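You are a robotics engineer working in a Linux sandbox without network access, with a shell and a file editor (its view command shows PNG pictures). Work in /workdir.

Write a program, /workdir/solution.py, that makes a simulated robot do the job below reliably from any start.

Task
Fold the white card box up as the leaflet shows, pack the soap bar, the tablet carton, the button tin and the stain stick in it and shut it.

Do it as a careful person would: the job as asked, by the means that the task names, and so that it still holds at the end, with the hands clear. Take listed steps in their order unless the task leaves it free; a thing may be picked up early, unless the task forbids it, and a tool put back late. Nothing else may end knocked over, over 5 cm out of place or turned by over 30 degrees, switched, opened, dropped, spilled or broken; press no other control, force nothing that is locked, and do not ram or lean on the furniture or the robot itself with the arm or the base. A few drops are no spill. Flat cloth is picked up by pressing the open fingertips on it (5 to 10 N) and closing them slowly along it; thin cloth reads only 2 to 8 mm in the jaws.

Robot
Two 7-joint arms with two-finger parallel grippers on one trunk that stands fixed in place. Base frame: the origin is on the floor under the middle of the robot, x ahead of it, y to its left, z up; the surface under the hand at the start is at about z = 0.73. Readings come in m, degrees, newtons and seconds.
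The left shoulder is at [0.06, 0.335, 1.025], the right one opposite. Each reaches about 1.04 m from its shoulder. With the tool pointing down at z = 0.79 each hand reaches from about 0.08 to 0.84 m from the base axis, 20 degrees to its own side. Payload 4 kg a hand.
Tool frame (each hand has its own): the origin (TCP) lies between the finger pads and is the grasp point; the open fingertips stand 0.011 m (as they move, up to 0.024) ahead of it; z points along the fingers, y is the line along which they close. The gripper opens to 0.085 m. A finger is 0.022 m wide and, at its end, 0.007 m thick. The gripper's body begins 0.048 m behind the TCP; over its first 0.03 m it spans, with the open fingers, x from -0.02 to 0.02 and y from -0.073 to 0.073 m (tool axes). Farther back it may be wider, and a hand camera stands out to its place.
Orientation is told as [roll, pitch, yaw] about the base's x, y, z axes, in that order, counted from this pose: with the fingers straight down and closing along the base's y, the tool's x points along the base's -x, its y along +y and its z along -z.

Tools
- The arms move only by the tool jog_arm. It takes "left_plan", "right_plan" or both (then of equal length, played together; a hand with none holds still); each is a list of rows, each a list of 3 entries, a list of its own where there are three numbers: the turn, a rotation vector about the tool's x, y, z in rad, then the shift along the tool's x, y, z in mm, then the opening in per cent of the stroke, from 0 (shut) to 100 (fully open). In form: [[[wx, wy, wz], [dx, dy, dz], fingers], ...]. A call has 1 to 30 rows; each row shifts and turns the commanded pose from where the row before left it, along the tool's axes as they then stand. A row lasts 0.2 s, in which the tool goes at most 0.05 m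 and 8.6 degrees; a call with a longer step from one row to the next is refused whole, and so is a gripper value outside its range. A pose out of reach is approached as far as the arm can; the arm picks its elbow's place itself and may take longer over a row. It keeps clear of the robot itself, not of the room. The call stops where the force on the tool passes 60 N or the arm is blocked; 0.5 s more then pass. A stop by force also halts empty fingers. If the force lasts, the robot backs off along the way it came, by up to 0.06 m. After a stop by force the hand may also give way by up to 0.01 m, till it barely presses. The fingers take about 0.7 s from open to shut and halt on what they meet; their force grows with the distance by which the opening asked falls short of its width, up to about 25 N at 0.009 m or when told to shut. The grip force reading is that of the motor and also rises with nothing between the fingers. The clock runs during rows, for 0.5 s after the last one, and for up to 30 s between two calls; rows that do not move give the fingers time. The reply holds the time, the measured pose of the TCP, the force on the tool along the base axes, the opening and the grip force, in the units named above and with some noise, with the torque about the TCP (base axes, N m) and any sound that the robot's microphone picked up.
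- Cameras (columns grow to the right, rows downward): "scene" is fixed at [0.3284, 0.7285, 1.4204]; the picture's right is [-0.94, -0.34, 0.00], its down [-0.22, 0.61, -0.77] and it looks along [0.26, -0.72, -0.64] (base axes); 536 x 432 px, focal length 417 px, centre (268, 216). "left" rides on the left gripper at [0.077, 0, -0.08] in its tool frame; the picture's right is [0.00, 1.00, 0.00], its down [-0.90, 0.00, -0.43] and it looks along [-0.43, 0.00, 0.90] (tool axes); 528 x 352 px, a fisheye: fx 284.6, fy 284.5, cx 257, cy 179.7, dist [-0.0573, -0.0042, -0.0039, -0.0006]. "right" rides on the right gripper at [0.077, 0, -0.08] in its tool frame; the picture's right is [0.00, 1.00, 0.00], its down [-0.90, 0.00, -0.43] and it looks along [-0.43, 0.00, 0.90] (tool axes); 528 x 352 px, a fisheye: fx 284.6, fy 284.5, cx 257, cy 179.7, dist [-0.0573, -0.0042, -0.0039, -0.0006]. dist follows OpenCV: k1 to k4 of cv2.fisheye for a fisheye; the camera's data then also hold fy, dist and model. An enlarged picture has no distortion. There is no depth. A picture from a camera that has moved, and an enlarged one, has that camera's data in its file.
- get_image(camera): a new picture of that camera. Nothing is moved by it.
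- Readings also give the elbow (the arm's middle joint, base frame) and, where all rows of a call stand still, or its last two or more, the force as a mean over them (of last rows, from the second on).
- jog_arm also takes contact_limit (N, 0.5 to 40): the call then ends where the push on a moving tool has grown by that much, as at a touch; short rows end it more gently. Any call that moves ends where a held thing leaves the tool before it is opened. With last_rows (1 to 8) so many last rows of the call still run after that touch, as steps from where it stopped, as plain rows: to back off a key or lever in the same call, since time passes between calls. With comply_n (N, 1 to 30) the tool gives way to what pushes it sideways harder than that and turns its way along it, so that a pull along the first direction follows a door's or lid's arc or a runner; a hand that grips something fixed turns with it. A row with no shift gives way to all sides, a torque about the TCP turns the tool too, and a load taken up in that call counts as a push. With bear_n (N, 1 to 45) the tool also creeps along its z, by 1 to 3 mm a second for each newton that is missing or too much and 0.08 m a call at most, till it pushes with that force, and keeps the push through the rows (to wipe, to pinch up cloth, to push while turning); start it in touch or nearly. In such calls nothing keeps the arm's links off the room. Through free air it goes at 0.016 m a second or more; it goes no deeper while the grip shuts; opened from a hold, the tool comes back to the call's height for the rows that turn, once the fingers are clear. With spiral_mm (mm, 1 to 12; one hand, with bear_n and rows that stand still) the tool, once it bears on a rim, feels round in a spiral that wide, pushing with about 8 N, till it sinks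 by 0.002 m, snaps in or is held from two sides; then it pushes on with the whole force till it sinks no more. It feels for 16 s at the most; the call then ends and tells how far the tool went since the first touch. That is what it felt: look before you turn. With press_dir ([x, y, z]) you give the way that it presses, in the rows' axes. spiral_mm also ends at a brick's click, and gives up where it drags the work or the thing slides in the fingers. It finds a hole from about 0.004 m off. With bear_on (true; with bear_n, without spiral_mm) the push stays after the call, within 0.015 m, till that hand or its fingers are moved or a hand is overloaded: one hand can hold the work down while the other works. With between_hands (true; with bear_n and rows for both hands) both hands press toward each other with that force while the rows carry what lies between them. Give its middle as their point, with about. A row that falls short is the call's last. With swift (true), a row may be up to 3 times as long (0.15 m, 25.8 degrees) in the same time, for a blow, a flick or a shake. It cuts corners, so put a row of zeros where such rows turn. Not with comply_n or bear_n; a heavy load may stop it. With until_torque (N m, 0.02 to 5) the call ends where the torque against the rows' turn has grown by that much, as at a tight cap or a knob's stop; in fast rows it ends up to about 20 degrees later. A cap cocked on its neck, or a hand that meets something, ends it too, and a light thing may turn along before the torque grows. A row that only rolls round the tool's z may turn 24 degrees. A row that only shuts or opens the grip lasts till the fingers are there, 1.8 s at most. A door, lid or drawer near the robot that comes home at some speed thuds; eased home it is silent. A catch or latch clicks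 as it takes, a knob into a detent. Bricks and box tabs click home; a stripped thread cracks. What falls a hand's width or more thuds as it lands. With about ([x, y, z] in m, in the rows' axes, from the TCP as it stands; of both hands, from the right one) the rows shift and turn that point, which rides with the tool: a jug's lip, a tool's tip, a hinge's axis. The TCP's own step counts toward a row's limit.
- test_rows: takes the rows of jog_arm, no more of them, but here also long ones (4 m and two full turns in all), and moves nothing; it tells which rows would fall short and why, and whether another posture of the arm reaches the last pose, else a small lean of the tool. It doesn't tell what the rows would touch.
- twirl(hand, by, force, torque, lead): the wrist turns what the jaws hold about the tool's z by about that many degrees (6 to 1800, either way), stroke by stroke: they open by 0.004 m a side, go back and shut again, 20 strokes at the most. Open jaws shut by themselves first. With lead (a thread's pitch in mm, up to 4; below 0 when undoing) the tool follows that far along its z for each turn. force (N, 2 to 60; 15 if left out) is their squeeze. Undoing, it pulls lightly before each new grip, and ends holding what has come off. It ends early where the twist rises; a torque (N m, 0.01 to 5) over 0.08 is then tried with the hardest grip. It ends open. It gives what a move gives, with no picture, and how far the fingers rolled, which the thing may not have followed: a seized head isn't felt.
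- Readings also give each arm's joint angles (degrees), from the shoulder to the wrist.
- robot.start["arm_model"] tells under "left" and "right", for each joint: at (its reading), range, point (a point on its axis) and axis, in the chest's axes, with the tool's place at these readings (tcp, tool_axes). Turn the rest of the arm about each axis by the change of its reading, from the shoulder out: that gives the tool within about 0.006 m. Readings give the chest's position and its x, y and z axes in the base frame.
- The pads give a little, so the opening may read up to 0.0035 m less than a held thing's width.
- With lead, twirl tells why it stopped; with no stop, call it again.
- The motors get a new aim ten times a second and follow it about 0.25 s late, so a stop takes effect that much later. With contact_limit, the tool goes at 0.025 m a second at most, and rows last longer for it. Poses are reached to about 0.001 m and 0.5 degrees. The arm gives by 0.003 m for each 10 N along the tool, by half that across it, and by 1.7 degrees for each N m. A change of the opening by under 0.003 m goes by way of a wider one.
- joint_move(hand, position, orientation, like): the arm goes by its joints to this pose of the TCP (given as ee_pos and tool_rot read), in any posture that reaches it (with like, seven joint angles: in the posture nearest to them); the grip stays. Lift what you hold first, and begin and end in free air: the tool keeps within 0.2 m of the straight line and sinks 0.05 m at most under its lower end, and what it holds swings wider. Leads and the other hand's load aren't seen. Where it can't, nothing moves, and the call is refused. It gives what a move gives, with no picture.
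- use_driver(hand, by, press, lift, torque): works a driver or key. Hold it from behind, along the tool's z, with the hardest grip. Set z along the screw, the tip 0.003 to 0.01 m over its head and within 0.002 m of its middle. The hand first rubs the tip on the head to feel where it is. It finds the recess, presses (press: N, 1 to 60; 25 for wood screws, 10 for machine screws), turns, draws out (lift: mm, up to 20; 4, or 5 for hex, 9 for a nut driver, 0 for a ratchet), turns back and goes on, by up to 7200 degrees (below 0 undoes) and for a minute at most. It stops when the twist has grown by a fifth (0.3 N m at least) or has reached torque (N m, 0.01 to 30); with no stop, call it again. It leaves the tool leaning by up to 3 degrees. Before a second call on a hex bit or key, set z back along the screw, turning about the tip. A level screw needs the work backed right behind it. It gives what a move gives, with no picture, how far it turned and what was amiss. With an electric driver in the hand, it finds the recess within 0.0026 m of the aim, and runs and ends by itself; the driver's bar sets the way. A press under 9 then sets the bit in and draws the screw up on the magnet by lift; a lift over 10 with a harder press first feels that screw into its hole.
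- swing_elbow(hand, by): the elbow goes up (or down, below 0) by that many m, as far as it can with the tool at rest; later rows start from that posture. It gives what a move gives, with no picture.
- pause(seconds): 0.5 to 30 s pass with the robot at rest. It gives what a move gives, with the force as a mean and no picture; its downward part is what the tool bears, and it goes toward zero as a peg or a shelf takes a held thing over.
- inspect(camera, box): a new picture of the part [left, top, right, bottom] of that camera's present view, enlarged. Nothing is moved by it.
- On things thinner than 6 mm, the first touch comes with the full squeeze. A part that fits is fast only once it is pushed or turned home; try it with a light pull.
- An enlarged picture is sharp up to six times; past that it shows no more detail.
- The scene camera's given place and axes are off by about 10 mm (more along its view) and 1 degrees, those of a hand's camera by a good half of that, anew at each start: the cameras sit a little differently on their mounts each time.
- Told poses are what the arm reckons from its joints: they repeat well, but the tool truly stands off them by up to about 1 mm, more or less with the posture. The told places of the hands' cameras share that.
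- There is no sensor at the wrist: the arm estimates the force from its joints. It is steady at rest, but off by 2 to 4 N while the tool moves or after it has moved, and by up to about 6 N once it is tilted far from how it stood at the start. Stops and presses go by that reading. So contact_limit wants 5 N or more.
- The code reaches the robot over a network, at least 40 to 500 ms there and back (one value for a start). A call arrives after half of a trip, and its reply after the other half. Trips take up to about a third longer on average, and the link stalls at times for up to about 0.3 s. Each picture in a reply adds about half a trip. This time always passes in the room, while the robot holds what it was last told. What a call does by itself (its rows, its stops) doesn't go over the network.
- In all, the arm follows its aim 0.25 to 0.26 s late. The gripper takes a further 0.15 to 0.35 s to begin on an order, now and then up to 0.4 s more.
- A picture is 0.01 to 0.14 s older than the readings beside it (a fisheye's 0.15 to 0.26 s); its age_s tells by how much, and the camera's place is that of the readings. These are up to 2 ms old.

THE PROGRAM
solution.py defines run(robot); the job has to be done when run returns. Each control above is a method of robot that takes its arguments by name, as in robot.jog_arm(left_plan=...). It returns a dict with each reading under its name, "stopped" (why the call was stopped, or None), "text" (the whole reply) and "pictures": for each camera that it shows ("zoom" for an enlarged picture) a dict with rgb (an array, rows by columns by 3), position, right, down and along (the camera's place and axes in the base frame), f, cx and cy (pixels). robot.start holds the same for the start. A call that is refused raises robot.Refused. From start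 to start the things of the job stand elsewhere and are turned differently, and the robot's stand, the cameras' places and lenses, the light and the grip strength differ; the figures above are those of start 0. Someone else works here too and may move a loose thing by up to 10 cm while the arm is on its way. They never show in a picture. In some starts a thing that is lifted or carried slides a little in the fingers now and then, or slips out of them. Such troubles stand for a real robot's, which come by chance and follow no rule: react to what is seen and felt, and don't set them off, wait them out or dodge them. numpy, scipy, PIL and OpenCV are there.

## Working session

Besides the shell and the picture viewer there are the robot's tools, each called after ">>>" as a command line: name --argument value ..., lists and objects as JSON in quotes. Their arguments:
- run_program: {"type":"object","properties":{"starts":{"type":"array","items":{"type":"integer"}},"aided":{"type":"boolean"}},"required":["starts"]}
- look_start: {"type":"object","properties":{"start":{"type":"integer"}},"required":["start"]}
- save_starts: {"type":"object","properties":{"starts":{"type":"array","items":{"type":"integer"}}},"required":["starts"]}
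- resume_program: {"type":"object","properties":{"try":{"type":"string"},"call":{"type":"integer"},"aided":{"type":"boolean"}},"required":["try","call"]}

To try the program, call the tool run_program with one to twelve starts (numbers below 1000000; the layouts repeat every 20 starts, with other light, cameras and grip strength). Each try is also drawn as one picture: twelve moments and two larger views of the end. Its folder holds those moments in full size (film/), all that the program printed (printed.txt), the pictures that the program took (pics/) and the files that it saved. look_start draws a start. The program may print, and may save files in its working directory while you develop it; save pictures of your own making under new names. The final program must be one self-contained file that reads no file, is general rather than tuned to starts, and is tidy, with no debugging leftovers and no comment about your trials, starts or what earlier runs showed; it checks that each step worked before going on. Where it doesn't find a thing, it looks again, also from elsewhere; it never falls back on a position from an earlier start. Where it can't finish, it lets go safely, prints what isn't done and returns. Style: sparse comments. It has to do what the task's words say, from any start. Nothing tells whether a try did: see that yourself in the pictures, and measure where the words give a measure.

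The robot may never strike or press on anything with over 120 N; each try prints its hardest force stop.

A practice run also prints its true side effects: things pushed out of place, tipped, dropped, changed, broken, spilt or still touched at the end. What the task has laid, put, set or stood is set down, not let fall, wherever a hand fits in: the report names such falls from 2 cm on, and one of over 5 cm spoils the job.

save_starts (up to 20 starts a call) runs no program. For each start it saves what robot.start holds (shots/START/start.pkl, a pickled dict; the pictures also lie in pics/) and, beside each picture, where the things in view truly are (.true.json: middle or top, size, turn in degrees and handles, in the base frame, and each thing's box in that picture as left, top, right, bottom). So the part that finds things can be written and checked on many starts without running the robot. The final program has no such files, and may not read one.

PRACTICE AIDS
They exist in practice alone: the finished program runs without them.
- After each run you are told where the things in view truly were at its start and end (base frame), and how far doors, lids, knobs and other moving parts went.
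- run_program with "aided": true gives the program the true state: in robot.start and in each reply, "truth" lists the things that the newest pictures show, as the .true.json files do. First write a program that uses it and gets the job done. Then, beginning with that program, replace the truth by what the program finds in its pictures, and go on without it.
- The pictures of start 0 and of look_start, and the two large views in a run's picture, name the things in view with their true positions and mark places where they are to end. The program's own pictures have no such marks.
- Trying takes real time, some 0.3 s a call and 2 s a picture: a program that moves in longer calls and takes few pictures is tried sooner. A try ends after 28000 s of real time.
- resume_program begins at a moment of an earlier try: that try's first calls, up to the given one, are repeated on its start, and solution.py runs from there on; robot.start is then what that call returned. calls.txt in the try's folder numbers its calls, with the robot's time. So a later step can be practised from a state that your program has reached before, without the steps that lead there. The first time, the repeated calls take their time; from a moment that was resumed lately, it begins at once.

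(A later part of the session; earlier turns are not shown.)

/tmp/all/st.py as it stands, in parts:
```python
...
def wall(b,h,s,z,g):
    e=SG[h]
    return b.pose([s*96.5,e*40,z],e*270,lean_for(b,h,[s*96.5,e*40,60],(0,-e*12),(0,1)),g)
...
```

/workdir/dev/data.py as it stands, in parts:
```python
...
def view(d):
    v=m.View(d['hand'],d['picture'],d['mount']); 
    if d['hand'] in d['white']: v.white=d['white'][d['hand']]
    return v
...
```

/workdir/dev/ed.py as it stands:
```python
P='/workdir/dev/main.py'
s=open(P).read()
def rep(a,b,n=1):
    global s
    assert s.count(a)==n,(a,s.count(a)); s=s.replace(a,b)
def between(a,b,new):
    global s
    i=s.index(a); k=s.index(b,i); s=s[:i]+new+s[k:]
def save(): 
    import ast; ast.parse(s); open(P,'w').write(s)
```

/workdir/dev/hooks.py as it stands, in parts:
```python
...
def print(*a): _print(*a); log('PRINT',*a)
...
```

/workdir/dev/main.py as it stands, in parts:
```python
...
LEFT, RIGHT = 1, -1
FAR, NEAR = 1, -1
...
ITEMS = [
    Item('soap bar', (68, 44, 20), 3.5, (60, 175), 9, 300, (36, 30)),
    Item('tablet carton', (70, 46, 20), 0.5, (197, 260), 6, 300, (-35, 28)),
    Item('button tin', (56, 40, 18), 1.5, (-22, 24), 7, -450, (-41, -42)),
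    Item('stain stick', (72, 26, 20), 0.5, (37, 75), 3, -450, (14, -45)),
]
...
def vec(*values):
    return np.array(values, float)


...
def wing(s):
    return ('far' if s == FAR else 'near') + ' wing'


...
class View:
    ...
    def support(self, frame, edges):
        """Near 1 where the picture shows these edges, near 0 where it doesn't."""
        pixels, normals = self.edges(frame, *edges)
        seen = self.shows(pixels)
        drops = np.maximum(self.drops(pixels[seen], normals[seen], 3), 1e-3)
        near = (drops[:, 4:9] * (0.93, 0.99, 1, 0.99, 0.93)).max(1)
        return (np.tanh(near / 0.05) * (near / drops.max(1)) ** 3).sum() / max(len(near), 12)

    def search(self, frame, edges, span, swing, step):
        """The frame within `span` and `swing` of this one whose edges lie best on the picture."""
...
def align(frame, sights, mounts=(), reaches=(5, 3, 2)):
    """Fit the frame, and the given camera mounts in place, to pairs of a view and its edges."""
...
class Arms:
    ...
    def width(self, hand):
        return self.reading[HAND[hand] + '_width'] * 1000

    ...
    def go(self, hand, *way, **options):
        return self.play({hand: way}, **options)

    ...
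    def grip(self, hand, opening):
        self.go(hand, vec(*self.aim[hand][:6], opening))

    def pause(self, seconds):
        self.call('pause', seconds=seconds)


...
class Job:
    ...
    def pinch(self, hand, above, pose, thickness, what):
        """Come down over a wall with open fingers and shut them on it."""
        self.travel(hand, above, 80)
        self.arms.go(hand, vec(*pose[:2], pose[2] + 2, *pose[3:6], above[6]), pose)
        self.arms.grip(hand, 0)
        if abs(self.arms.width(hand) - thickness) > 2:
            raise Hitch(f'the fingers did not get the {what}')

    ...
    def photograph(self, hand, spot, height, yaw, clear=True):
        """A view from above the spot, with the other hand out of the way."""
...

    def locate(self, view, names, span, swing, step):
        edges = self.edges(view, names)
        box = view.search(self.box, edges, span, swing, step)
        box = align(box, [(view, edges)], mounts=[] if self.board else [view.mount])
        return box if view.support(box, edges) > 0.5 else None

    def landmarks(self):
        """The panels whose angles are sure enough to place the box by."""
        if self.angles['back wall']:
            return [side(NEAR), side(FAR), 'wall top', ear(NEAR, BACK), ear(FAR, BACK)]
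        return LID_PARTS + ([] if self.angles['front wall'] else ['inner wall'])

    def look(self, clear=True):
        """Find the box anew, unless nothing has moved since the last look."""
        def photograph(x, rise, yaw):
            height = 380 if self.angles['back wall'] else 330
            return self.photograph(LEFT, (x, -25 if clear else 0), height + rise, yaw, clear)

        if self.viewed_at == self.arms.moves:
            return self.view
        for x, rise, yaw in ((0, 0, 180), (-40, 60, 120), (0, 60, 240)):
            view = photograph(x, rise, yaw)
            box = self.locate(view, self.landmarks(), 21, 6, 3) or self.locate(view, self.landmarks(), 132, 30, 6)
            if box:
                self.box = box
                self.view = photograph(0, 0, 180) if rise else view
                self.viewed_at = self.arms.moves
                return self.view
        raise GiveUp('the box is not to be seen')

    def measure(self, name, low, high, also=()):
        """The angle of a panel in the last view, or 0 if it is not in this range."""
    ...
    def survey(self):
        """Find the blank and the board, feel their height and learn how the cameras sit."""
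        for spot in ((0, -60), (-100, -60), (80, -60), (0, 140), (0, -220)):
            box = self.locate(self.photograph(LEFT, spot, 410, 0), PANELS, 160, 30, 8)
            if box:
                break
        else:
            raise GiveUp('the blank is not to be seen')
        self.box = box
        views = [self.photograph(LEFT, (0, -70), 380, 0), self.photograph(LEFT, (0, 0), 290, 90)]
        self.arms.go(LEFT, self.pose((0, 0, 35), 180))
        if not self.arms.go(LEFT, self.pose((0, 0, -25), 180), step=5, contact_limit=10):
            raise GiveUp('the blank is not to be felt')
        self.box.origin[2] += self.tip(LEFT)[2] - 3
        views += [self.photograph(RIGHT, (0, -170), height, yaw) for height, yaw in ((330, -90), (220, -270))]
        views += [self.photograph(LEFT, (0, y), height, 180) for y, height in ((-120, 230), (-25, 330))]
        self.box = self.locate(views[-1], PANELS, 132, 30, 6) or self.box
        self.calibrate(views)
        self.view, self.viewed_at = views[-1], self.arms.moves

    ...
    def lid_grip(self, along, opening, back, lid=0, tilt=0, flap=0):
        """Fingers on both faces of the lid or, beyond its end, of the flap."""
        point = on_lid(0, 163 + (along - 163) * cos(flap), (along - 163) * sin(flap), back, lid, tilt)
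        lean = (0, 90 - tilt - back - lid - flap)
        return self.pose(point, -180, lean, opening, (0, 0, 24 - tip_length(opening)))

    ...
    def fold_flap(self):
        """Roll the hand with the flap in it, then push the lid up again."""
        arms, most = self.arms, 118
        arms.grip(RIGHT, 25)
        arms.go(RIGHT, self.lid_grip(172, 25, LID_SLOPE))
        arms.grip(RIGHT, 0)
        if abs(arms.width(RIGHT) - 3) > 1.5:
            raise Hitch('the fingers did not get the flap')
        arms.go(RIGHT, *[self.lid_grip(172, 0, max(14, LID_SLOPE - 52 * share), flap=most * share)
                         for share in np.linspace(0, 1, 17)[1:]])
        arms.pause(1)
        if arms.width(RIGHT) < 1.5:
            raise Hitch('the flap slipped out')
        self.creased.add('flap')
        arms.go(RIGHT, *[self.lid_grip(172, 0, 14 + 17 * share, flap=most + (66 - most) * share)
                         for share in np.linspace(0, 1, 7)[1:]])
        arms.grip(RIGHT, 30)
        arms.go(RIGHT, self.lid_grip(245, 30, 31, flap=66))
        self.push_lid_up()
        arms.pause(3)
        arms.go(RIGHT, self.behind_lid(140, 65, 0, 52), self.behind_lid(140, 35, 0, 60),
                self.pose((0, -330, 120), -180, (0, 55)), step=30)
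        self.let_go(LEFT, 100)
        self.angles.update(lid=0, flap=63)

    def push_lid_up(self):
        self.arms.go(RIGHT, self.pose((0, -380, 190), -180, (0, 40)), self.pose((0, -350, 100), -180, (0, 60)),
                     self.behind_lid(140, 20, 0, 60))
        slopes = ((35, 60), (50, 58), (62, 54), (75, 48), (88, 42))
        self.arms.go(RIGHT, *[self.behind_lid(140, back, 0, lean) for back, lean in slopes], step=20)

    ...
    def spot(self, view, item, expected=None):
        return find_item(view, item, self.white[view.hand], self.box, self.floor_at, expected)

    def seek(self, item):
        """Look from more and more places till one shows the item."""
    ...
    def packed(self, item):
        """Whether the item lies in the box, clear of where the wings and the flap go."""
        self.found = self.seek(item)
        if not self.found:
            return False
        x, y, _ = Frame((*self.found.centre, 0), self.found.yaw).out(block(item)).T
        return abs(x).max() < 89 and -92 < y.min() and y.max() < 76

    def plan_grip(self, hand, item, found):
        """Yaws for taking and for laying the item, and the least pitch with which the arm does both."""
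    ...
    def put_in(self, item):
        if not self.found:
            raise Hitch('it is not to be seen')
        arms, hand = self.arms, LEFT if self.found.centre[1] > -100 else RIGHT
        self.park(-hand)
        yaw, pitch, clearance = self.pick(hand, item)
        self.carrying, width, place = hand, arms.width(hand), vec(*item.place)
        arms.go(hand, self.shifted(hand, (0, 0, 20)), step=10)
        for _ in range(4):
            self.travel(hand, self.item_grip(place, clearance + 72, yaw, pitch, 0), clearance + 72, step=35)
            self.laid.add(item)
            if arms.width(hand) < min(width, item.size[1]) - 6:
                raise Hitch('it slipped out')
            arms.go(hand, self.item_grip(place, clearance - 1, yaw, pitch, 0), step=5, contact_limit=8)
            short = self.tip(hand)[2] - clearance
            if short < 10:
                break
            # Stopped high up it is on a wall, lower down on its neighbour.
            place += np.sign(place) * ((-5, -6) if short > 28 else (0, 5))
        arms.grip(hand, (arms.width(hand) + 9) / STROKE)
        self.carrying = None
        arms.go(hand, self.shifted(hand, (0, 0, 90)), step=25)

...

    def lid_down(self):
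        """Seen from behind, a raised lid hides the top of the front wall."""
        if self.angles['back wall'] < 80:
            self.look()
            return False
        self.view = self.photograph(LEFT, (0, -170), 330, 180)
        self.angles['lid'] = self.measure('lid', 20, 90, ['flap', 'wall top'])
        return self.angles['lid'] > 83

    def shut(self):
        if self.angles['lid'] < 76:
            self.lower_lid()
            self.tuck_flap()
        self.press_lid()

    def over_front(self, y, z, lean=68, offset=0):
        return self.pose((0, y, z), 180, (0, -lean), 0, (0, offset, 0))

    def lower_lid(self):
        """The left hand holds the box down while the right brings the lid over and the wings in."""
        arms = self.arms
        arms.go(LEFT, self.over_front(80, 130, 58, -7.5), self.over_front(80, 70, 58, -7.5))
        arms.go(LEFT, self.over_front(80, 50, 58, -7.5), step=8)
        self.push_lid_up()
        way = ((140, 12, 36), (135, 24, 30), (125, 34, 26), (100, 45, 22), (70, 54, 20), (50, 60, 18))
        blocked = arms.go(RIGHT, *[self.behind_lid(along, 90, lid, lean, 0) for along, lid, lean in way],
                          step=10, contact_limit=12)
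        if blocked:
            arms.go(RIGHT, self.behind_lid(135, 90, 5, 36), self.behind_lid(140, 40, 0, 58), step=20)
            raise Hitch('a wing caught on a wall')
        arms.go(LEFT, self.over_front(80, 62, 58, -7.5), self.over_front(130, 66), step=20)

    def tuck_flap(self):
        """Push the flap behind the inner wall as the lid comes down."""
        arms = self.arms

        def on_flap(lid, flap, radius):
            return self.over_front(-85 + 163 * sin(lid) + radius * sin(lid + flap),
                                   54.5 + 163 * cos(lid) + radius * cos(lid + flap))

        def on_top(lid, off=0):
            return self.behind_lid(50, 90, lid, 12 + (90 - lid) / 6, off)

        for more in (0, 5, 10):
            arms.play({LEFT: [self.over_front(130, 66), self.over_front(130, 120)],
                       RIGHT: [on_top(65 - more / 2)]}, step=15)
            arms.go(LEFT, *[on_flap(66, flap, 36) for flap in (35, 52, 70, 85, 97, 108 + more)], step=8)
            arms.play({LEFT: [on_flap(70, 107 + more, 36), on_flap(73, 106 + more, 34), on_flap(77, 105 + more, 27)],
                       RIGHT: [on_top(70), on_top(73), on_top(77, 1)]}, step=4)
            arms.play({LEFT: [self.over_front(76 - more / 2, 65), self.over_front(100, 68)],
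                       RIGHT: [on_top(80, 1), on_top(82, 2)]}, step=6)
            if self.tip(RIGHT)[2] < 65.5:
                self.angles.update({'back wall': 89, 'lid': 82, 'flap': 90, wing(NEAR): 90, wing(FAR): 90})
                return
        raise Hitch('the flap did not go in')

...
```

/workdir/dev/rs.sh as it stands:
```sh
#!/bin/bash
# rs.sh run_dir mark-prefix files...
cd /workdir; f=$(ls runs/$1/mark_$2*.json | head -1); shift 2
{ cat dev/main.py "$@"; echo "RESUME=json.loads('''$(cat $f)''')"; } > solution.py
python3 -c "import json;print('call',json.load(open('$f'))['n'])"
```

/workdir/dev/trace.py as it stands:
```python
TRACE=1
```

```bash
cd /workdir; grep -v '^     #' runs/021_start302/log.txt | cut -c1-230
```

```text
STEP packing the soap bar #186
  #188 t=371 look sup 0.96 moved [0.4 -0.1 0.0] err [1.0 0.7 -0.2 0.5] wt=87 flap=63 nw=94 nsbe=94 fw=95
     soap bar [4.7 300.2] yaw 111 floor 0 score 0.96 err [-1.3 0.9 -0.2]
     soap bar [6.6 299.0] yaw 111 floor 0 score 0.99 err [0.6 -0.2 -0.0]
SLIP soap bar [25.8 122.9 77.0] yaw 277
PRINT packing the soap bar: synthetic slip
  #201 t=391 look sup 0.91 moved [-0.3 -1.1 0.1] err [0.7 0.5 -0.2 0.6] wt=87 flap=63 nw=94 nsbe=94 fw=95
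     soap bar [21.9 122.4] yaw 92 floor 0 score 0.74 err [-0.8 -0.5 0.3]
     TRUE [22.7 122.9 10.2] yaw -89 [0.068, 0.044, 0.02] {'tilt': 0, 'foot_top_z': [0.742, 0.762]} True
     soap bar [23.0 122.3] yaw 91 floor 0 score 0.88 err [0.3 -0.6 -0.0]
SLIP soap bar [28.5 83.4 77.0] yaw 271
PRINT packing the soap bar: synthetic slip
  #214 t=410 look sup 0.53 moved [1.8 -20.8 -1.7] err [0.2 11.8 -0.2 -0.1] wt=87 lid=-1 flap=63 nw=94 nsbe=94 fw=95
     soap bar [23.4 110.6] yaw 90 floor 0 score 0.77 err [-1.3 -0.7 -0.4]
     TRUE [24.7 111.3 10.2] yaw -90 [0.068, 0.044, 0.02] {'tilt': 0, 'foot_top_z': [0.742, 0.762]} True
     soap bar [24.5 110.4] yaw 90 floor 0 score 0.93 err [-0.2 -0.9 -0.4]
  #226 t=431 look sup 0.96 moved [-0.2 -10.9 -0.1] err [-0.0 0.8 -0.2 -0.2] wt=87 lid=-1 flap=63 nw=94 nsbe=94 fw=95
     soap bar [35.6 42.5] yaw 91 floor 3 score 0.91 err [-0.3 0.2 0.7]
     TRUE [35.9 42.3 13.2] yaw -90 [0.068, 0.044, 0.02] {'tilt': 0, 'foot_top_z': [0.745, 0.765]} True
  #237 t=452 look sup 0.97 moved [0.2 -0.2 0.0] err [0.2 0.7 -0.2 -0.1] wt=87 lid=-1 flap=63 nw=94 nsbe=94 fw=95
     soap bar [36.7 30.5] yaw 89 floor 3 score 0.97 err [-0.1 1.1 0.2]
     TRUE [36.7 29.4 13.2] yaw 89 [0.068, 0.044, 0.02] {'tilt': 0, 'foot_top_z': [0.745, 0.765]} True
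STEP packing the tablet carton #237
     tablet carton [-154.1 231.4] yaw 134 floor 0 score 0.88 err [-4.3 2.4 -0.1]
     tablet carton [-149.6 228.6] yaw 134 floor 0 score 0.96 err [0.2 -0.4 0.1]
SLIP tablet carton [-76.5 100.6 77.0] yaw 286
PRINT packing the tablet carton: synthetic slip
  #250 t=473 look sup 0.97 moved [0.4 -0.1 -0.1] err [0.6 0.6 -0.2 -0.2] wt=87 lid=-1 flap=63 nw=94 nsbe=94 fw=95
     tablet carton [-94.7 170.6] yaw 100 floor 0 score 0.82 err [-0.5 1.5 0.2]
     TRUE [-94.2 169.1 10.2] yaw -80 [0.07, 0.046, 0.02] {'tilt': 180, 'foot_top_z': [0.742, 0.762]} True
     tablet carton [-93.7 168.5] yaw 101 floor 0 score 0.89 err [0.5 -0.6 0.4]
SLIP tablet carton [-52.0 68.8 77.0] yaw 273
PRINT packing the tablet carton: synthetic slip
  #263 t=493 look sup 0.97 moved [-0.2 -0.2 -0.2] err [0.3 0.4 -0.2 -0.4] wt=87 lid=-1 flap=63 nw=94 nsbe=94 fw=95
     tablet carton [-45.3 -2.3] yaw 94 floor 3 score 0.95 err [0.0 0.3 0.4]
     TRUE [-45.3 -2.7 13.2] yaw -87 [0.07, 0.046, 0.02] {'tilt': 0, 'foot_top_z': [0.745, 0.765]} True
STEP packing the button tin #263
     button tin [-0.3 -378.7] yaw 44 floor 0 score 0.93 err [-1.6 -1.3 -1.2]
     button tin [0.9 -375.5] yaw 45 floor 0 score 0.94 err [-0.4 1.9 -0.3]
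SLIP button tin [-21.3 -198.9 240.0] yaw -291
PRINT packing the button tin: synthetic slip
  #280 t=521 look sup 0.98 moved [0.2 0.5 0.1] err [0.5 0.9 -0.2 -0.3] wt=87 lid=-3 flap=62 nw=94 nsbe=94 fw=95
     button tin [-19.2 -189.1] yaw 41 floor 0 score 0.86 err [0.5 -1.2 -1.4]
     TRUE [-19.7 -188.0 13.2] yaw 42 [0.056, 0.04, 0.018] {'tilt': 1, 'foot_top_z': [0.746, 0.765]} True
     button tin [-18.0 -185.2] yaw 43 floor 0 score 0.96 err [1.6 2.8 0.4]
   !! #289 ["stopped in row 14 (right hand): the force on the tool changed by as much as was asked; the commanded pose now lies on the row's line, as far along as the tool got"]
   !! #291 ["stopped in row 13 (right hand): the force on the tool changed by as much as was asked; the commanded pose now lies on the row's line, as far along as the tool got"]
   !! #293 ["stopped in row 12 (right hand): the force on the tool changed by as much as was asked; the commanded pose now lies on the row's line, as far along as the tool got"]
   !! #295 ["stopped in row 12 (right hand): the force on the tool changed by as much as was asked; the commanded pose now lies on the row's line, as far along as the tool got"]
  #300 t=563 look sup 0.90 moved [0.5 0.2 0.1] err [1.1 1.1 -0.2 -0.2] wt=87 lid=-2 flap=62 nw=94 nsbe=79 fw=95
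     button tin [-44.0 -62.2] yaw 82 floor 3 score 0.76 err [-1.2 -1.0 -1.5]
     TRUE [-42.9 -61.2 23.2] yaw 83 [0.056, 0.04, 0.018] {'tilt': 22, 'foot_top_z': [0.745, 0.785]} True
   !! #307 ["stopped in row 14 (left hand): the force on the tool changed by as much as was asked; the commanded pose now lies on the row's line, as far along as the tool got"]
   !! #309 ["stopped in row 13 (left hand): the force on the tool changed by as much as was asked; the commanded pose now lies on the row's line, as far along as the tool got"]
   !! #311 ["stopped in row 15 (left hand): the force on the tool changed by as much as was asked; the commanded pose now lies on the row's line, as far along as the tool got"]
  #315 t=592 look sup 0.88 moved [2.5 -0.8 0.4] err [1.6 0.2 -0.2 0.2] wt=87 lid=-2 flap=62 nw=94 nsbe=79 fw=95
     button tin [-45.9 -53.8] yaw 93 floor 3 score 0.91 err [-1.1 -0.7 2.4]
     TRUE [-44.8 -53.0 25.2] yaw -89 [0.056, 0.04, 0.018] {'tilt': 29, 'foot_top_z': [0.745, 0.788]} True
STEP packing the stain stick #315
     stain stick [91.4 -467.6] yaw 8 floor 0 score 0.98 err [-0.1 -1.0 0.6]
     stain stick [90.2 -470.6] yaw 8 floor 0 score 0.85 err [-1.3 -4.0 -0.1]
   !! #326 ['heard: thud']
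SLIP stain stick [55.1 -274.9 240.0] yaw -134
PRINT packing the stain stick: synthetic slip
  #332 t=620 look sup 0.88 moved [0.3 0.2 0.3] err [0.9 0.4 -0.2 0.5] wt=87 lid=-2 flap=62 nw=94 nsbe=79 fw=94
     stain stick [61.8 -257.1] yaw 61 floor 0 score 0.72 err [0.9 -6.1 -2.0]
     TRUE [60.9 -251.0 17.2] yaw 63 [0.072, 0.026, 0.02] {'tilt': 90, 'foot_top_z': [0.745, 0.772]} True
     stain stick [58.5 -247.9] yaw 63 floor 0 score 0.54 err [-2.4 3.1 0.5]
PRINT packing the stain stick: the fingers did not get it
  #344 t=654 look sup 0.87 moved [3.5 2.5 3.3] err [0.5 1.0 -0.2 -0.2] wt=87 flap=62 nw=94 nsbe=79 fw=96
     stain stick [54.6 -262.2] yaw 84 floor 0 score 0.55 err [5.2 -6.1 -5.0]
     TRUE [49.8 -255.8 16.2] yaw 89 [0.072, 0.026, 0.02] {'tilt': 90, 'foot_top_z': [0.745, 0.771]} True
PRINT packing the stain stick: it is no longer where it was seen
  #353 t=671 look sup 0.90 moved [0.4 -0.2 0.0] err [0.9 0.8 -0.2 -0.2] wt=87 flap=62 nw=94 nsbe=79 fw=96
     stain stick [54.3 -262.2] yaw 84 floor 0 score 0.57 err [5.4 -6.3 -5.2]
     TRUE [49.4 -255.6 16.2] yaw 89 [0.072, 0.026, 0.02] {'tilt': 90, 'foot_top_z': [0.745, 0.771]} True
     stain stick [50.1 -253.6] yaw 88 floor 0 score 0.54 err [0.6 2.1 -0.8]
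  #367 t=699 look sup 0.89 moved [-0.5 -0.6 0.0] err [0.4 0.2 -0.2 -0.2] wt=87 flap=62 nw=94 nsbe=79
     stain stick [15.7 -46.5] yaw 90 floor 3 score 0.79 err [1.2 -0.2 -0.4]
     TRUE [14.5 -46.3 16.2] yaw -90 [0.072, 0.026, 0.02] {'tilt': 90, 'foot_top_z': [0.745, 0.771]} True
STEP shutting the box #367
     lid 90 (0.99) true -0
PRINT The box is folded, packed and shut.
```

View /workdir/runs/021_start302/film.png

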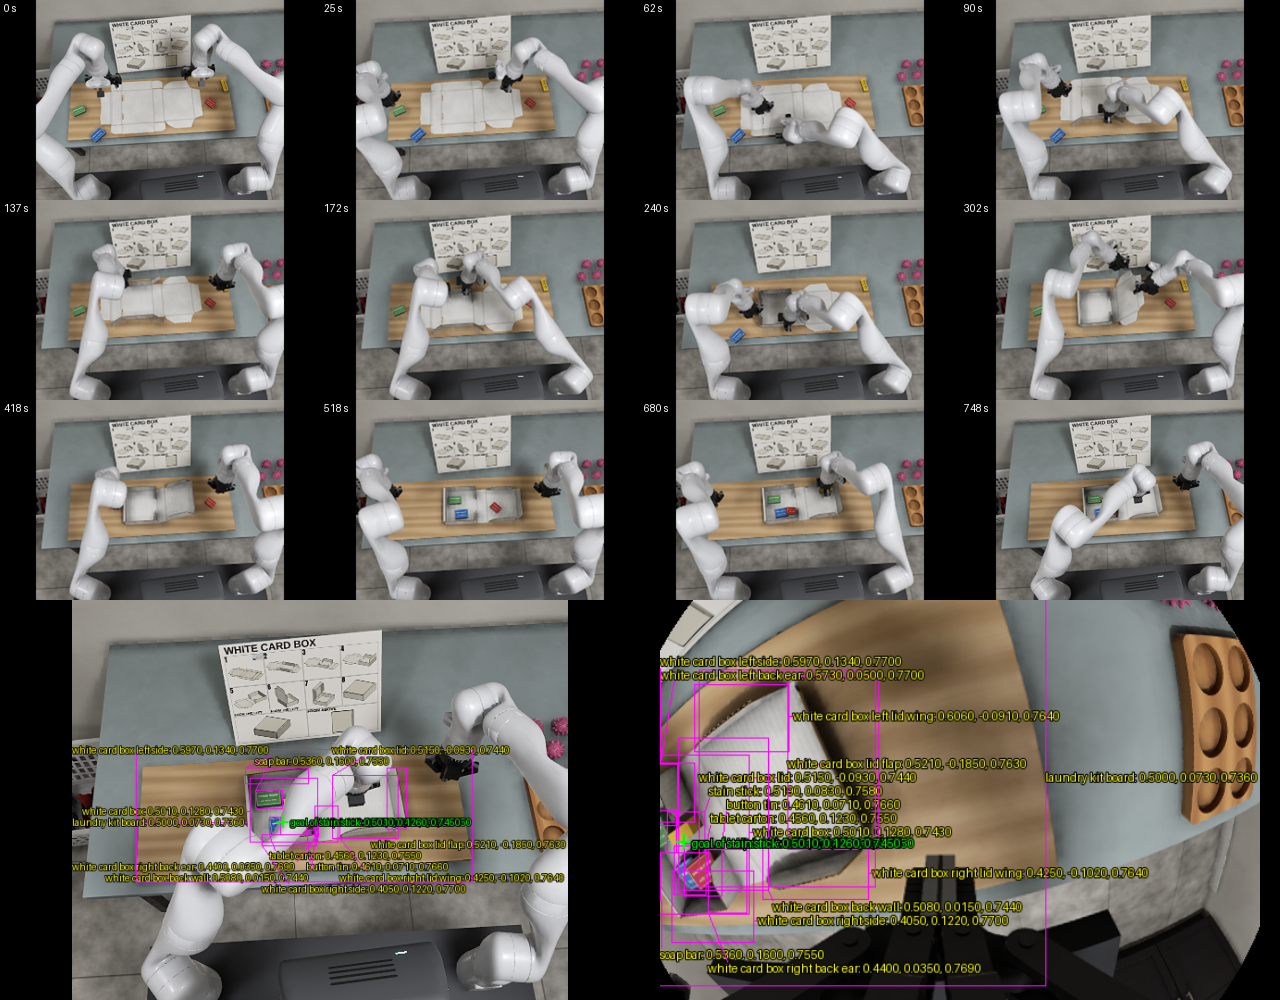

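```bash
cd /workdir; grep -E '^     #' runs/021_start302/log.txt | grep -E '#(20[2-9]|21[0-3]|27[4-9]|28[0-7]|36[89]|37[0-9]|38[0-9]) ' | cut -c1-200; echo; grep -E 'take_lid|pause' runs/020_start302/log.txt | cut -c1-220
```

```text
     #202 hover l[22.5 123.3 86.0] e[0.6 0.8 1.0] F[0.0 0.1 -0.2] w59.6 wt=87 flap=63
     #204 pick l[24.2 122.2 31.8] e[1.2 -0.2 -0.2] F[-0.2 0.4 1.4] w59.6 wt=87 flap=63
     #205 pick l[23.9 122.2 7.4] e[0.9 -0.1 -0.5] F[-1.1 0.1 1.0] w59.2 wt=87 flap=63
     #206 grip l[24.0 122.6 2.7] e[1.0 0.2 0.1] F[-0.1 -0.9 1.0] w43.9 wt=87 flap=63
     #207 put_in l[23.8 122.5 23.0] e[0.8 0.1 0.4] F[-0.3 0.1 -1.1] w43.9 wt=87 flap=63
     #208 travel l[28.7 83.4 77.1] e[0.1 -0.1 0.1] F[0.7 0.8 -0.5] w43.9 wt=87 flap=63
     #209 grip l[28.7 83.1 82.0] e[0.1 -0.4 -0.0] F[0.5 0.8 0.7] w58.3 wt=87 flap=63
     #210 grip l[28.6 83.1 77.0] e[0.0 -0.4 -0.0] F[0.1 1.2 1.1] w0.0 wt=87 flap=63
     #211 withdraw l[28.2 83.1 187.6] e[-0.4 -0.4 0.6] F[-0.8 1.3 0.9] w0.0 wt=87 lid=-1 flap=63 nw=94
     #212 withdraw r[-31.8 -409.6 200.1] e[-0.1 -0.1 0.1] F[1.6 -0.2 -0.4] w0.0 wt=87 lid=-1 flap=63 nw=94
     #213 photograph l[-53.7 -25.5 262.1] e[-0.0 -0.6 -0.1] F[-1.0 0.4 2.1] w0.0 wt=87 lid=-1 flap=63 nw=94 nsbe=94 fw=95
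     #274 grip r[-21.2 -198.3 244.1] e[0.1 0.6 -0.1] F[0.7 0.4 0.0] w54.0 wt=87 bw=2 lid=-3 flap=62 nw=94 nsbe=94 fw=95
     #275 grip r[-21.1 -198.3 239.9] e[0.1 0.6 -0.1] F[0.6 0.4 0.0] w0.0 wt=87 bw=2 lid=-3 flap=62 nw=94 nsbe=94 fw=95
     #276 withdraw l[-29.8 300.6 199.2] e[-0.5 0.6 -0.5] F[-0.1 0.2 0.3] w0.0 wt=87 bw=2 lid=-3 flap=62 nw=94 nsbe=94 fw=95
     #277 withdraw r[-21.1 -198.3 239.9] e[0.1 0.6 -0.1] F[0.3 0.3 0.4] w0.0 wt=87 bw=2 lid=-3 flap=62 nw=94 nsbe=94 fw=95
     #278 travel r[-30.4 -409.8 169.9] e[-0.3 0.1 -0.1] F[0.7 1.0 0.8] w0.0 wt=87 bw=2 lid=-3 flap=62 nw=94 fw=95
     #279 photograph l[-54.3 -24.5 259.9] e[-0.7 0.4 -2.3] F[0.1 0.5 0.4] w0.0 wt=87 lid=-3 flap=62 nw=94 nsbe=94 fw=95
     #281 travel l[-28.7 299.5 172.0] e[1.2 -0.6 2.0] F[-1.2 0.8 0.7] w0.0 wt=87 lid=-3 flap=62 nw=94 fw=95
     #282 hover r[-19.1 -189.1 85.0] e[0.0 -0.0 -0.0] F[0.1 1.1 0.5] w55.3 bw=2 lid=-3 flap=62 nw=94 nsbe=94 fw=95
     #284 pick r[-17.8 -184.8 30.5] e[0.3 0.4 0.5] F[0.9 1.3 -0.6] w55.6 bw=2 lid=-3 flap=62 nw=94 nsbe=94 fw=95
     #285 pick r[-18.2 -185.2 7.2] e[-0.1 0.0 -0.4] F[0.6 0.3 0.0] w55.3 bw=2 lid=-3 flap=62 nw=94 nsbe=94 fw=95
     #286 grip r[-18.1 -185.0 3.2] e[-0.1 0.1 -0.0] F[0.5 0.1 -0.3] w40.0 bw=1 lid=-2 flap=62 nw=94 nsbe=94 fw=95
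     #287 put_in r[-18.6 -185.0 23.2] e[-0.5 0.1 -0.0] F[0.5 0.5 -1.2] w40.0 bw=4 lid=-2 flap=62 nw=94 nsbe=94 fw=95
     #368 lower_lid l[0.7 75.6 76.6] e[0.7 -0.3 0.2] F[2.2 0.3 -0.6] w0.0 wt=87 flap=62
     #369 lower_lid l[0.6 75.8 60.5] e[0.6 -0.1 4.1] F[1.1 1.9 9.1] w0.0 wt=87 flap=62
     #370 push_lid_up r[-0.1 -271.5 61.5] e[-0.0 -0.6 -0.3] F[-0.2 1.9 0.9] w0.0 wt=87 flap=62 nw=94
     #371 push_lid_up r[0.3 -99.3 191.1] e[0.4 -0.7 0.1] F[-1.0 -0.5 0.0] w0.0 wt=87 nsbe=79
     #372 lower_lid r[-0.7 -48.1 77.7] e[-0.6 -0.2 -0.3] F[-0.2 0.7 1.6] w0.0 wt=87 nsbe=79
     #373 lower_lid l[0.2 130.9 66.2] e[0.2 0.9 0.3] F[3.0 -0.7 0.0] w0.0 wt=87 nsbe=79
     #374 tuck_flap l[0.1 130.5 120.4] e[0.1 0.5 0.6] F[1.8 -0.4 -0.4] w0.0 r[0.1 -46.3 75.0] e[0.1 -0.3 0.7] F[-0.1 0.3 0.6] w0.0 wt=87 nsbe=79
     #375 tuck_flap l[0.1 68.1 85.0] e[0.2 0.4 0.1] F[2.2 -1.2 0.4] w0.0 wt=87 nsbe=79
     #376 tuck_flap l[0.1 73.2 65.0] e[0.1 0.2 0.9] F[2.3 -1.6 0.9] w0.0 r[-0.4 -42.2 63.3] e[-0.4 0.1 -0.2] F[0.4 0.5 0.8] w0.0 wt=87 nsbe=79
     #377 tuck_flap l[0.6 101.0 68.7] e[0.5 1.0 0.9] F[3.1 -1.0 1.1] w0.0 r[-0.3 -41.6 58.2] e[-0.3 -0.1 -0.2] F[0.4 1.3 0.2] w0.0 wt=87 nsbe=79
     #378 press_lid l[1.2 56.6 106.7] e[1.1 1.6 1.7] F[0.6 1.5 0.5] w0.0 wt=87 nsbe=79
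     #379 press_lid l[0.3 55.9 56.7] e[0.3 0.9 0.7] F[0.4 -0.2 -0.2] w0.0 wt=87 nsbe=79
     #381 press_lid l[0.6 56.0 127.4] e[0.6 1.0 1.4] F[-1.3 0.8 1.4] w0.0 r[0.2 -42.0 128.5] e[0.2 -0.5 0.2] F[0.2 0.9 0.2] w0.0 wt=87 nsbe=79
     #382 travel r[-29.9 -410.7 170.7] e[0.2 -0.6 0.7] F[0.4 -0.2 0.1] w0.0 wt=87 flap=62
     #383 photograph l[-54.7 -169.4 213.4] e[-1.1 0.6 1.2] F[-0.1 0.7 1.8] w0.0 flap=62 nw=94 nsbe=79

     #144 take_lid r[-0.3 -325.1 232.3] e[-0.3 1.0 0.0] F[0.6 0.1 1.0] w85.1 iw=93 nsbe=94
     #145 take_lid l[0.7 96.3 19.4] e[0.5 0.9 0.1] F[1.4 -1.7 0.1] w9.5 iw=93 lid=-1 nsbe=94
     #146 take_lid r[-0.4 -246.3 194.9] e[-0.3 -0.8 0.3] F[-1.1 1.2 0.6] w85.1 iw=93 lid=-1
     #148 take_lid l[1.1 84.2 20.3] e[0.8 1.2 0.3] F[-2.3 1.1 1.1] w9.5 r[0.4 -88.0 201.9] e[0.5 -1.4 1.2] F[2.4 -0.6 0.7] w3.2 iw=93 lid=7 flap=-1
     #150 take_lid r[-0.5 -204.8 162.9] e[-0.6 -1.3 0.2] F[1.9 -1.6 2.6] w3.2 iw=93 lid=2
```

```bash
cd /workdir; for f in runs/019_*/log.txt runs/020_*/log.txt; do echo -n "$(basename $(dirname $f)): "; grep -E '^     #[0-9]+ put_in' $f | python3 -c "
import sys,re
o=[]
for l in sys.stdin:
    m=re.search(r'put_in [lr]\[(\S+) (\S+) (\S+)\].* w(\S+)',l); x,y,z,w=map(float,m.groups())
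    if abs(x)<90 and abs(y)<90 and z<60: o.append('%.0f/%.0f'%(z,w))
print(*o)"; done; grep -h press_lid runs/020_start30[25]/log.txt | cut -c1-160; grep -h ' look sup' runs/019_*/log.txt runs/020_*/log.txt | awk '{print $5}' | sort -n | uniq -c | head -14 | tr '\n' ' '
```

```text
019_start200: 019_start203: 019_start204: 019_start207: 29/44 4/44 30/46 6/46 30/40 4/40 31/26 14/26
019_start208: 019_start211: 019_start212: 28/44 5/44 31/46 6/46 31/40 6/40 45/26
019_start214: 019_start216: 019_start217: 020_start301: 020_start302: 020_start305: 020_start306: 6/44 5/46 6/40 8/26
020_start309: 020_start310: 020_start313: 020_start315: 6/44 5/46 7/40 7/26
020_start316: 020_start318: 020_start319: 6/44 5/46 6/40 8/26
     #253 press_lid l[-0.7 55.3 105.0] e[-0.8 0.3 -0.1] F[0.6 -0.2 1.2] w0.0 wt=87 lid=86 flap=94 nsbe=94 fw=95
     #254 press_lid l[-0.2 55.3 57.1] e[-0.3 0.3 1.0] F[0.6 -0.3 0.1] w0.0 wt=87 lid=93 flap=87
     #256 press_lid l[-0.0 55.5 126.5] e[-0.1 0.5 0.4] F[1.3 -0.6 -0.1] w0.0 r[0.2 -41.9 129.3] e[0.2 -0.3 1.0] F[-1.0 1.0 1.0] w0.0 wt=87 lid=93 flap=87
     #250 press_lid l[-0.3 55.1 106.2] e[-0.3 0.1 1.1] F[2.3 -0.7 -1.2] w0.0 wt=87 lid=86 flap=93 fw=95
     #251 press_lid l[-0.1 55.7 56.3] e[0.0 0.8 0.2] F[2.9 -1.7 0.3] w0.0 wt=87 lid=93 flap=87
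     #253 press_lid l[-0.6 56.0 127.2] e[-0.6 1.1 1.1] F[2.0 0.2 0.7] w0.0 r[1.7 -42.4 128.9] e[1.6 -0.9 0.5] F[1.3 0.1 1.0] w0.0 wt=87 lid=93 flap=87
      2 0.81       3 0.82       3 0.83       9 0.84       6 0.85      17 0.86      17 0.87       5 0.88       6 0.89       5 0.90       8 0.91      12 0.92      16 0.93      28 0.94 Traceback (most recent call last):
  File "<string>", line 5, in <module>
    m=re.search(r'put_in [lr]\[(\S+) (\S+) (\S+)\].* w(\S+)',l); x,y,z,w=map(float,m.groups())
                                                                 ^^^^^^^
ValueError: could not convert string to float: 't=86'
Traceback (most recent call last):
  File "<string>", line 5, in <module>
    m=re.search(r'put_in [lr]\[(\S+) (\S+) (\S+)\].* w(\S+)',l); x,y,z,w=map(float,m.groups())
                                                                 ^^^^^^^
ValueError: could not convert string to float: 't=87'
Traceback (most recent call last):
  File "<string>", line 5, in <module>
    m=re.search(r'put_in [lr]\[(\S+) (\S+) (\S+)\].* w(\S+)',l); x,y,z,w=map(float,m.groups())
                                                                 ^^^^^^^
ValueError: could not convert string to float: 't=86'
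Traceback (most recent call last):
  File "<string>", line 5, in <module>
    m=re.search(r'put_in [lr]\[(\S+) (\S+) (\S+)\].* w(\S+)',l); x,y,z,w=map(float,m.groups())
                                                                 ^^^^^^^
ValueError: could not convert string to float: 't=86'
Traceback (most recent call last):
  File "<string>", line 5, in <module>
    m=re.search(r'put_in [lr]\[(\S+) (\S+) (\S+)\].* w(\S+)',l); x,y,z,w=map(float,m.groups())
                                                                 ^^^^^^^
ValueError: could not convert string to float: 't=85'
Traceback (most recent call last):
  File "<string>", line 5, in <module>
    m=re.search(r'put_in [lr]\[(\S+) (\S+) (\S+)\].* w(\S+)',l); x,y,z,w=map(float,m.groups())
                                                                 ^^^^^^^
ValueError: could not convert string to float: 't=87'
Traceback (most recent call last):
  File "<string>", line 5, in <module>
    m=re.search(r'put_in [lr]\[(\S+) (\S+) (\S+)\].* w(\S+)',l); x,y,z,w=map(float,m.groups())
                                                                 ^^^^^^^
ValueError: could not convert string to float: 't=85'
Traceback (most recent call last):
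  File "<string>", line 5, in <module>
    m=re.search(r'put_in [lr]\[(\S+) (\S+) (\S+)\].* w(\S+)',l); x,y,z,w=map(float,m.groups())
                                                                 ^^^^^^^
ValueError: could not convert string to float: 't=87'
Traceback (most recent call last):
  File "<string>", line 5, in <module>
    m=re.search(r'put_in [lr]\[(\S+) (\S+) (\S+)\].* w(\S+)',l); x,y,z,w=map(float,m.groups())
                                                                 ^^^^^^^
ValueError: could not convert string to float: 't=84'
Traceback (most recent call last):
  File "<string>", line 5, in <module>
    m=re.search(r'put_in [lr]\[(\S+) (\S+) (\S+)\].* w(\S+)',l); x,y,z,w=map(float,m.groups())
                                                                 ^^^^^^^
ValueError: could not convert string to float: 't=87'
Traceback (most recent call last):
  File "<string>", line 5, in <module>
    m=re.search(r'put_in [lr]\[(\S+) (\S+) (\S+)\].* w(\S+)',l); x,y,z,w=map(float,m.groups())
                                                                 ^^^^^^^
ValueError: could not convert string to float: 't=87'
Traceback (most recent call last):
  File "<string>", line 5, in <module>
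    m=re.search(r'put_in [lr]\[(\S+) (\S+) (\S+)\].* w(\S+)',l); x,y,z,w=map(float,m.groups())
                                                                 ^^^^^^^
ValueError: could not convert string to float: 't=87'
Traceback (most recent call last):
  File "<string>", line 5, in <module>
    m=re.search(r'put_in [lr]\[(\S+) (\S+) (\S+)\].* w(\S+)',l); x,y,z,w=map(float,m.groups())
                                                                 ^^^^^^^
ValueError: could not convert string to float: 't=87'
Traceback (most recent call last):
  File "<string>", line 5, in <module>
    m=re.search(r'put_in [lr]\[(\S+) (\S+) (\S+)\].* w(\S+)',l); x,y,z,w=map(float,m.groups())
                                                                 ^^^^^^^
ValueError: could not convert string to float: 't=85'
Traceback (most recent call last):
  File "<string>", line 5, in <module>
    m=re.search(r'put_in [lr]\[(\S+) (\S+) (\S+)\].* w(\S+)',l); x,y,z,w=map(float,m.groups())
                                                                 ^^^^^^^
ValueError: could not convert string to float: 't=85'
Traceback (most recent call last):
  File "<string>", line 5, in <module>
    m=re.search(r'put_in [lr]\[(\S+) (\S+) (\S+)\].* w(\S+)',l); x,y,z,w=map(float,m.groups())
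                                                                 ^^^^^^^
ValueError: could not convert string to float: 't=87'
```

```bash
cd /workdir; cat > /tmp/e1.py <<'EOF'
import sys; sys.path.insert(0,'/workdir/dev')
from ed import *
between('''    def locate(self, view''','''    def landmarks(self)''','''    def locate(self, view, names, *searches):
        """The box frame that suits the view best. Later searches run only while the match is poor."""
        edges = self.edges(view, names)
        best, most = None, 0.5
        for search in searches:
            if most < 0.75:
                box = align(view.search(self.box, edges, *search), [(view, edges)], [] if self.board else [view.mount])
                if view.support(box, edges) > most:
                    best, most = box, view.support(box, edges)
        return best

''')
rep("box = self.locate(view, self.landmarks(), 21, 6, 3) or self.locate(view, self.landmarks(), 132, 30, 6)","box = self.locate(view, self.landmarks(), (21, 6, 3), (132, 30, 6))")
rep("PANELS, 160, 30, 8)","PANELS, (160, 30, 8))")
rep("PANELS, 132, 30, 6) or","PANELS, (132, 30, 6)) or")
rep('''        """Whether the item lies in the box, clear of where the wings and the flap go."""
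        self.found = self.seek(item)
        if not self.found:
            return False
''','''        """Whether the item lies in the box, clear of where the wings and the flap go."""
        self.found = self.seek(item)
        if not self.found:
            return False
        # One that fell in is laid anew if the fingers can get it.
        if item not in self.laid and self.retries < 4:
            return False
''')
rep('''        self.carrying, width, place = hand, arms.width(hand), vec(*item.place)
''','''        self.carrying, width, place = hand, arms.width(hand), vec(*item.place)
        self.laid.discard(item)
''')
rep('''            self.laid.add(item)
            if arms.width(hand) <''','''            if arms.width(hand) <''')
rep('''            if short < 10:
                break
''','''            if short < 10:
                self.laid.add(item)
                break
''')
between('''    def lid_down(self)''','''    def shut(self)''','''    def lid_down(self):
        """Seen from behind, a shut lid hides the things and a raised one the top of the front wall."""
        if self.angles['back wall'] > 80:
            self.view = self.photograph(LEFT, (0, -170), 330, 180)
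            if not any(found and found.floor > 0 for found in (self.spot(self.view, item) for item in ITEMS)):
                self.angles['lid'] = self.measure('lid', 20, 90, ['flap', 'wall top'])
                if self.angles['lid']:
                    return self.angles['lid'] > 83
            self.angles.update({'back wall': 30, 'lid': 0, 'flap': 63})
        self.look()
        self.measure('back wall', 1, 75, ['lid', wing(NEAR), wing(FAR)])
        return False

''')
rep('''        arms.go(LEFT, self.over_front(80, 50, 58, -7.5), step=8)
        self.push_lid_up()
''','''        arms.go(LEFT, self.over_front(80, 50, 58, -7.5), step=8)
        if self.angles['back wall'] < 25:
            self.lift_flat_lid()
        self.push_lid_up()
''')
rep('''    def tuck_flap(self):''','''    def lift_flat_lid(self):
        """Crease the back wall again by the flap, so that a finger fits under the lid."""
        arms, back = self.arms, self.angles['back wall']
        above, low = (self.lid_grip(along, 45, back, flap=62) for along in (245, 178))
        self.pinch(RIGHT, above, low, 3, 'flap')
        arms.go(RIGHT, *[self.lid_grip(178, 0, slope, flap=62 - 0.4 * slope) for slope in np.linspace(back, 92, 12)])
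        arms.pause(6)
        arms.go(RIGHT, *[self.lid_grip(178, 0, slope, flap=86 - 0.65 * slope) for slope in np.linspace(92, 31, 9)])
        self.let_flap_go()

    def tuck_flap(self):''')
rep('''        arms.grip(RIGHT, 30)
        arms.go(RIGHT, self.lid_grip(245, 30, 31, flap=66))
        self.push_lid_up()
''','''        self.let_flap_go()
        self.push_lid_up()
''')
rep('''    def push_lid_up(self):''','''    def let_flap_go(self):
        self.arms.grip(RIGHT, 30)
        self.arms.go(RIGHT, self.lid_grip(245, 30, 31, flap=66))

    def push_lid_up(self):''')
save()
EOF
python3 /tmp/e1.py; cat dev/ed.py; awk 'length>120' dev/main.py; grep -n "laid" dev/main.py; dev/rs.sh 021_start302 shutting dev/hooks.py dev/trace.py
```

```text
P='/workdir/dev/main.py'
s=open(P).read()
def rep(a,b,n=1):
    global s
    assert s.count(a)==n,(a,s.count(a)); s=s.replace(a,b)
def between(a,b,new):
    global s
    i=s.index(a); k=s.index(b,i); s=s[:i]+new+s[k:]
def save(): 
    import ast; ast.parse(s); open(P,'w').write(s)
499:        self.laid = set()
986:        hint = 0 if item in self.laid else item.hint
1000:        # One that fell in is laid anew if the fingers can get it.
1001:        if item not in self.laid and self.retries < 4:
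1064:        self.laid.discard(item)
1073:                self.laid.add(item)
call 367
```

```bash
cd /workdir; head -3 runs/021_start302/calls.txt | cut -c1-150; tail -3 runs/021_start302/calls.txt | cut -c1-150
```

```text
1 5.6 s jog_arm
2 7.7 s jog_arm
3 7.7 s get_image
382 745.5 s jog_arm
383 748.4 s jog_arm
384 748.5 s get_image
```

>>> resume_program --try "021_start302" --call 367 --aided true

```text
start 302: the program ran to its end; ended at 821 s after 53 calls; force stops 0; side effects: kit tablets was dropped, not set down; tablet carton was let fall 6 cm into its place; picture: runs/022_start302/film.png
truly, at the start (base frame, m): white card box middle [0.499, 0.145, 0.743], turned -180.0 degrees; soap bar middle [0.49, 0.459, 0.752], turned -67.0 degrees; white card box inside top [0.499, 0.143, 0.745], turned -180.0 degrees; tablet carton middle [0.349, 0.353, 0.752], turned -48.0 degrees; button tin middle [0.493, -0.251, 0.751], turned -135.0 degrees; stain stick middle [0.59, -0.34, 0.752], turned -172.0 degrees; white card box lid flap middle [0.501, -0.18, 0.743], turned to 0.0 degrees (shut 90.0, open 0.0); white card box lid middle [0.501, -0.077, 0.743], turned to 0.0 degrees (shut 90.0, open 0.0); white card box left lid wing middle [0.613, -0.079, 0.743], turned to 0.0 degrees (shut 90.0, open 0.0); white card box right lid wing middle [0.388, -0.081, 0.743], turned to 0.0 degrees (shut 90.0, open 0.0); white card box front wall middle [0.498, 0.258, 0.743], turned to -0.0 degrees (shut 90.0, open 0.0); white card box wall top middle [0.498, 0.288, 0.743], turned to -0.0 degrees (shut 90.0, open 0.0); white card box inner wall middle [0.498, 0.317, 0.743], turned to -0.0 degrees (shut 90.0, open 0.0); white card box back wall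 middle [0.5, 0.031, 0.743], turned to -0.0 degrees (shut 90.0, open 0.0); white card box right front ear middle [0.375, 0.256, 0.743], turned to -0.0 degrees (shut 90.0, open 0.0); white card box left back ear middle [0.623, 0.033, 0.743], turned to 0.0 degrees (shut 90.0, open 0.0)
truly, at the end (base frame, m): white card box middle [0.503, 0.125, 0.743], turned -176.0 degrees; soap bar middle [0.537, 0.159, 0.755], turned -86.0 degrees; white card box inside top [0.503, 0.124, 0.745], turned -176.0 degrees; tablet carton middle [0.458, 0.121, 0.755], turned -83.0 degrees; button tin middle [0.463, 0.073, 0.767], turned -83.0 degrees; stain stick middle [0.522, 0.081, 0.758], turned -85.0 degrees; white card box lid flap middle [0.522, -0.136, 0.887], turned to 43.9 degrees (shut 90.0, open 0.0); white card box right lid wing middle [0.427, -0.069, 0.829], turned to 94.0 degrees (shut 90.0, open 0.0); white card box right side middle [0.406, 0.118, 0.77], turned to 89.1 degrees (shut 90.0, open 0.0); white card box wall top middle [0.497, 0.209, 0.797], turned to 87.2 degrees (shut 90.0, open 0.0); white card box lid middle [0.518, -0.073, 0.812], turned to 25.0 degrees (shut 90.0, open 0.0); white card box right back ear middle [0.441, 0.039, 0.77], turned to 93.8 degrees (shut 90.0, open 0.0); white card box right front ear middle [0.429, 0.204, 0.77], turned to 89.6 degrees (shut 90.0, open 0.0); white card box inner wall middle [0.497, 0.205, 0.771], turned to 92.0 degrees (shut 90.0, open 0.0); white card box left lid wing middle [0.608, -0.055, 0.83], turned to 91.5 degrees (shut 90.0, open 0.0); white card box front wall middle [0.496, 0.212, 0.77], turned to 89.5 degrees (shut 90.0, open 0.0)
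truly, parts that move: white card box lid flap turns from 90 (shut) to 0 (open) degrees: 0 at the start, 0 to 63.1 on the way, 43.9 at the end; white card box lid turns from 90 (shut) to 0 (open) degrees: 0 at the start, -2.8 to 58.8 on the way, 25 at the end; white card box left lid wing turns from 90 (shut) to 0 (open) degrees: 0 at the start, 0 to 134.8 on the way, 91.5 at the end; white card box right lid wing turns from 90 (shut) to 0 (open) degrees: 0 at the start, 0 to 94.5 on the way, 94 at the end; white card box front wall turns from 90 (shut) to 0 (open) degrees: -0 at the start, -0 to 90 on the way, 89.5 at the end; white card box wall top turns from 90 (shut) to 0 (open) degrees: -0 at the start, -0 to 87.3 on the way, 87.2 at the end; white card box inner wall turns from 90 (shut) to 0 (open) degrees: -0 at the start, -0 to 92.4 on the way, 92 at the end; white card box back wall turns from 90 (shut) to 0 (open) degrees: -0 at the start, -0 to 31.3 on the way, 20.9 at the end
shutting the box: a wing caught on a wall
shutting the box: a wing caught on a wall
shutting the box: a wing caught on a wall
Stopped: shutting the box did not work. Not done: shutting the box.
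```

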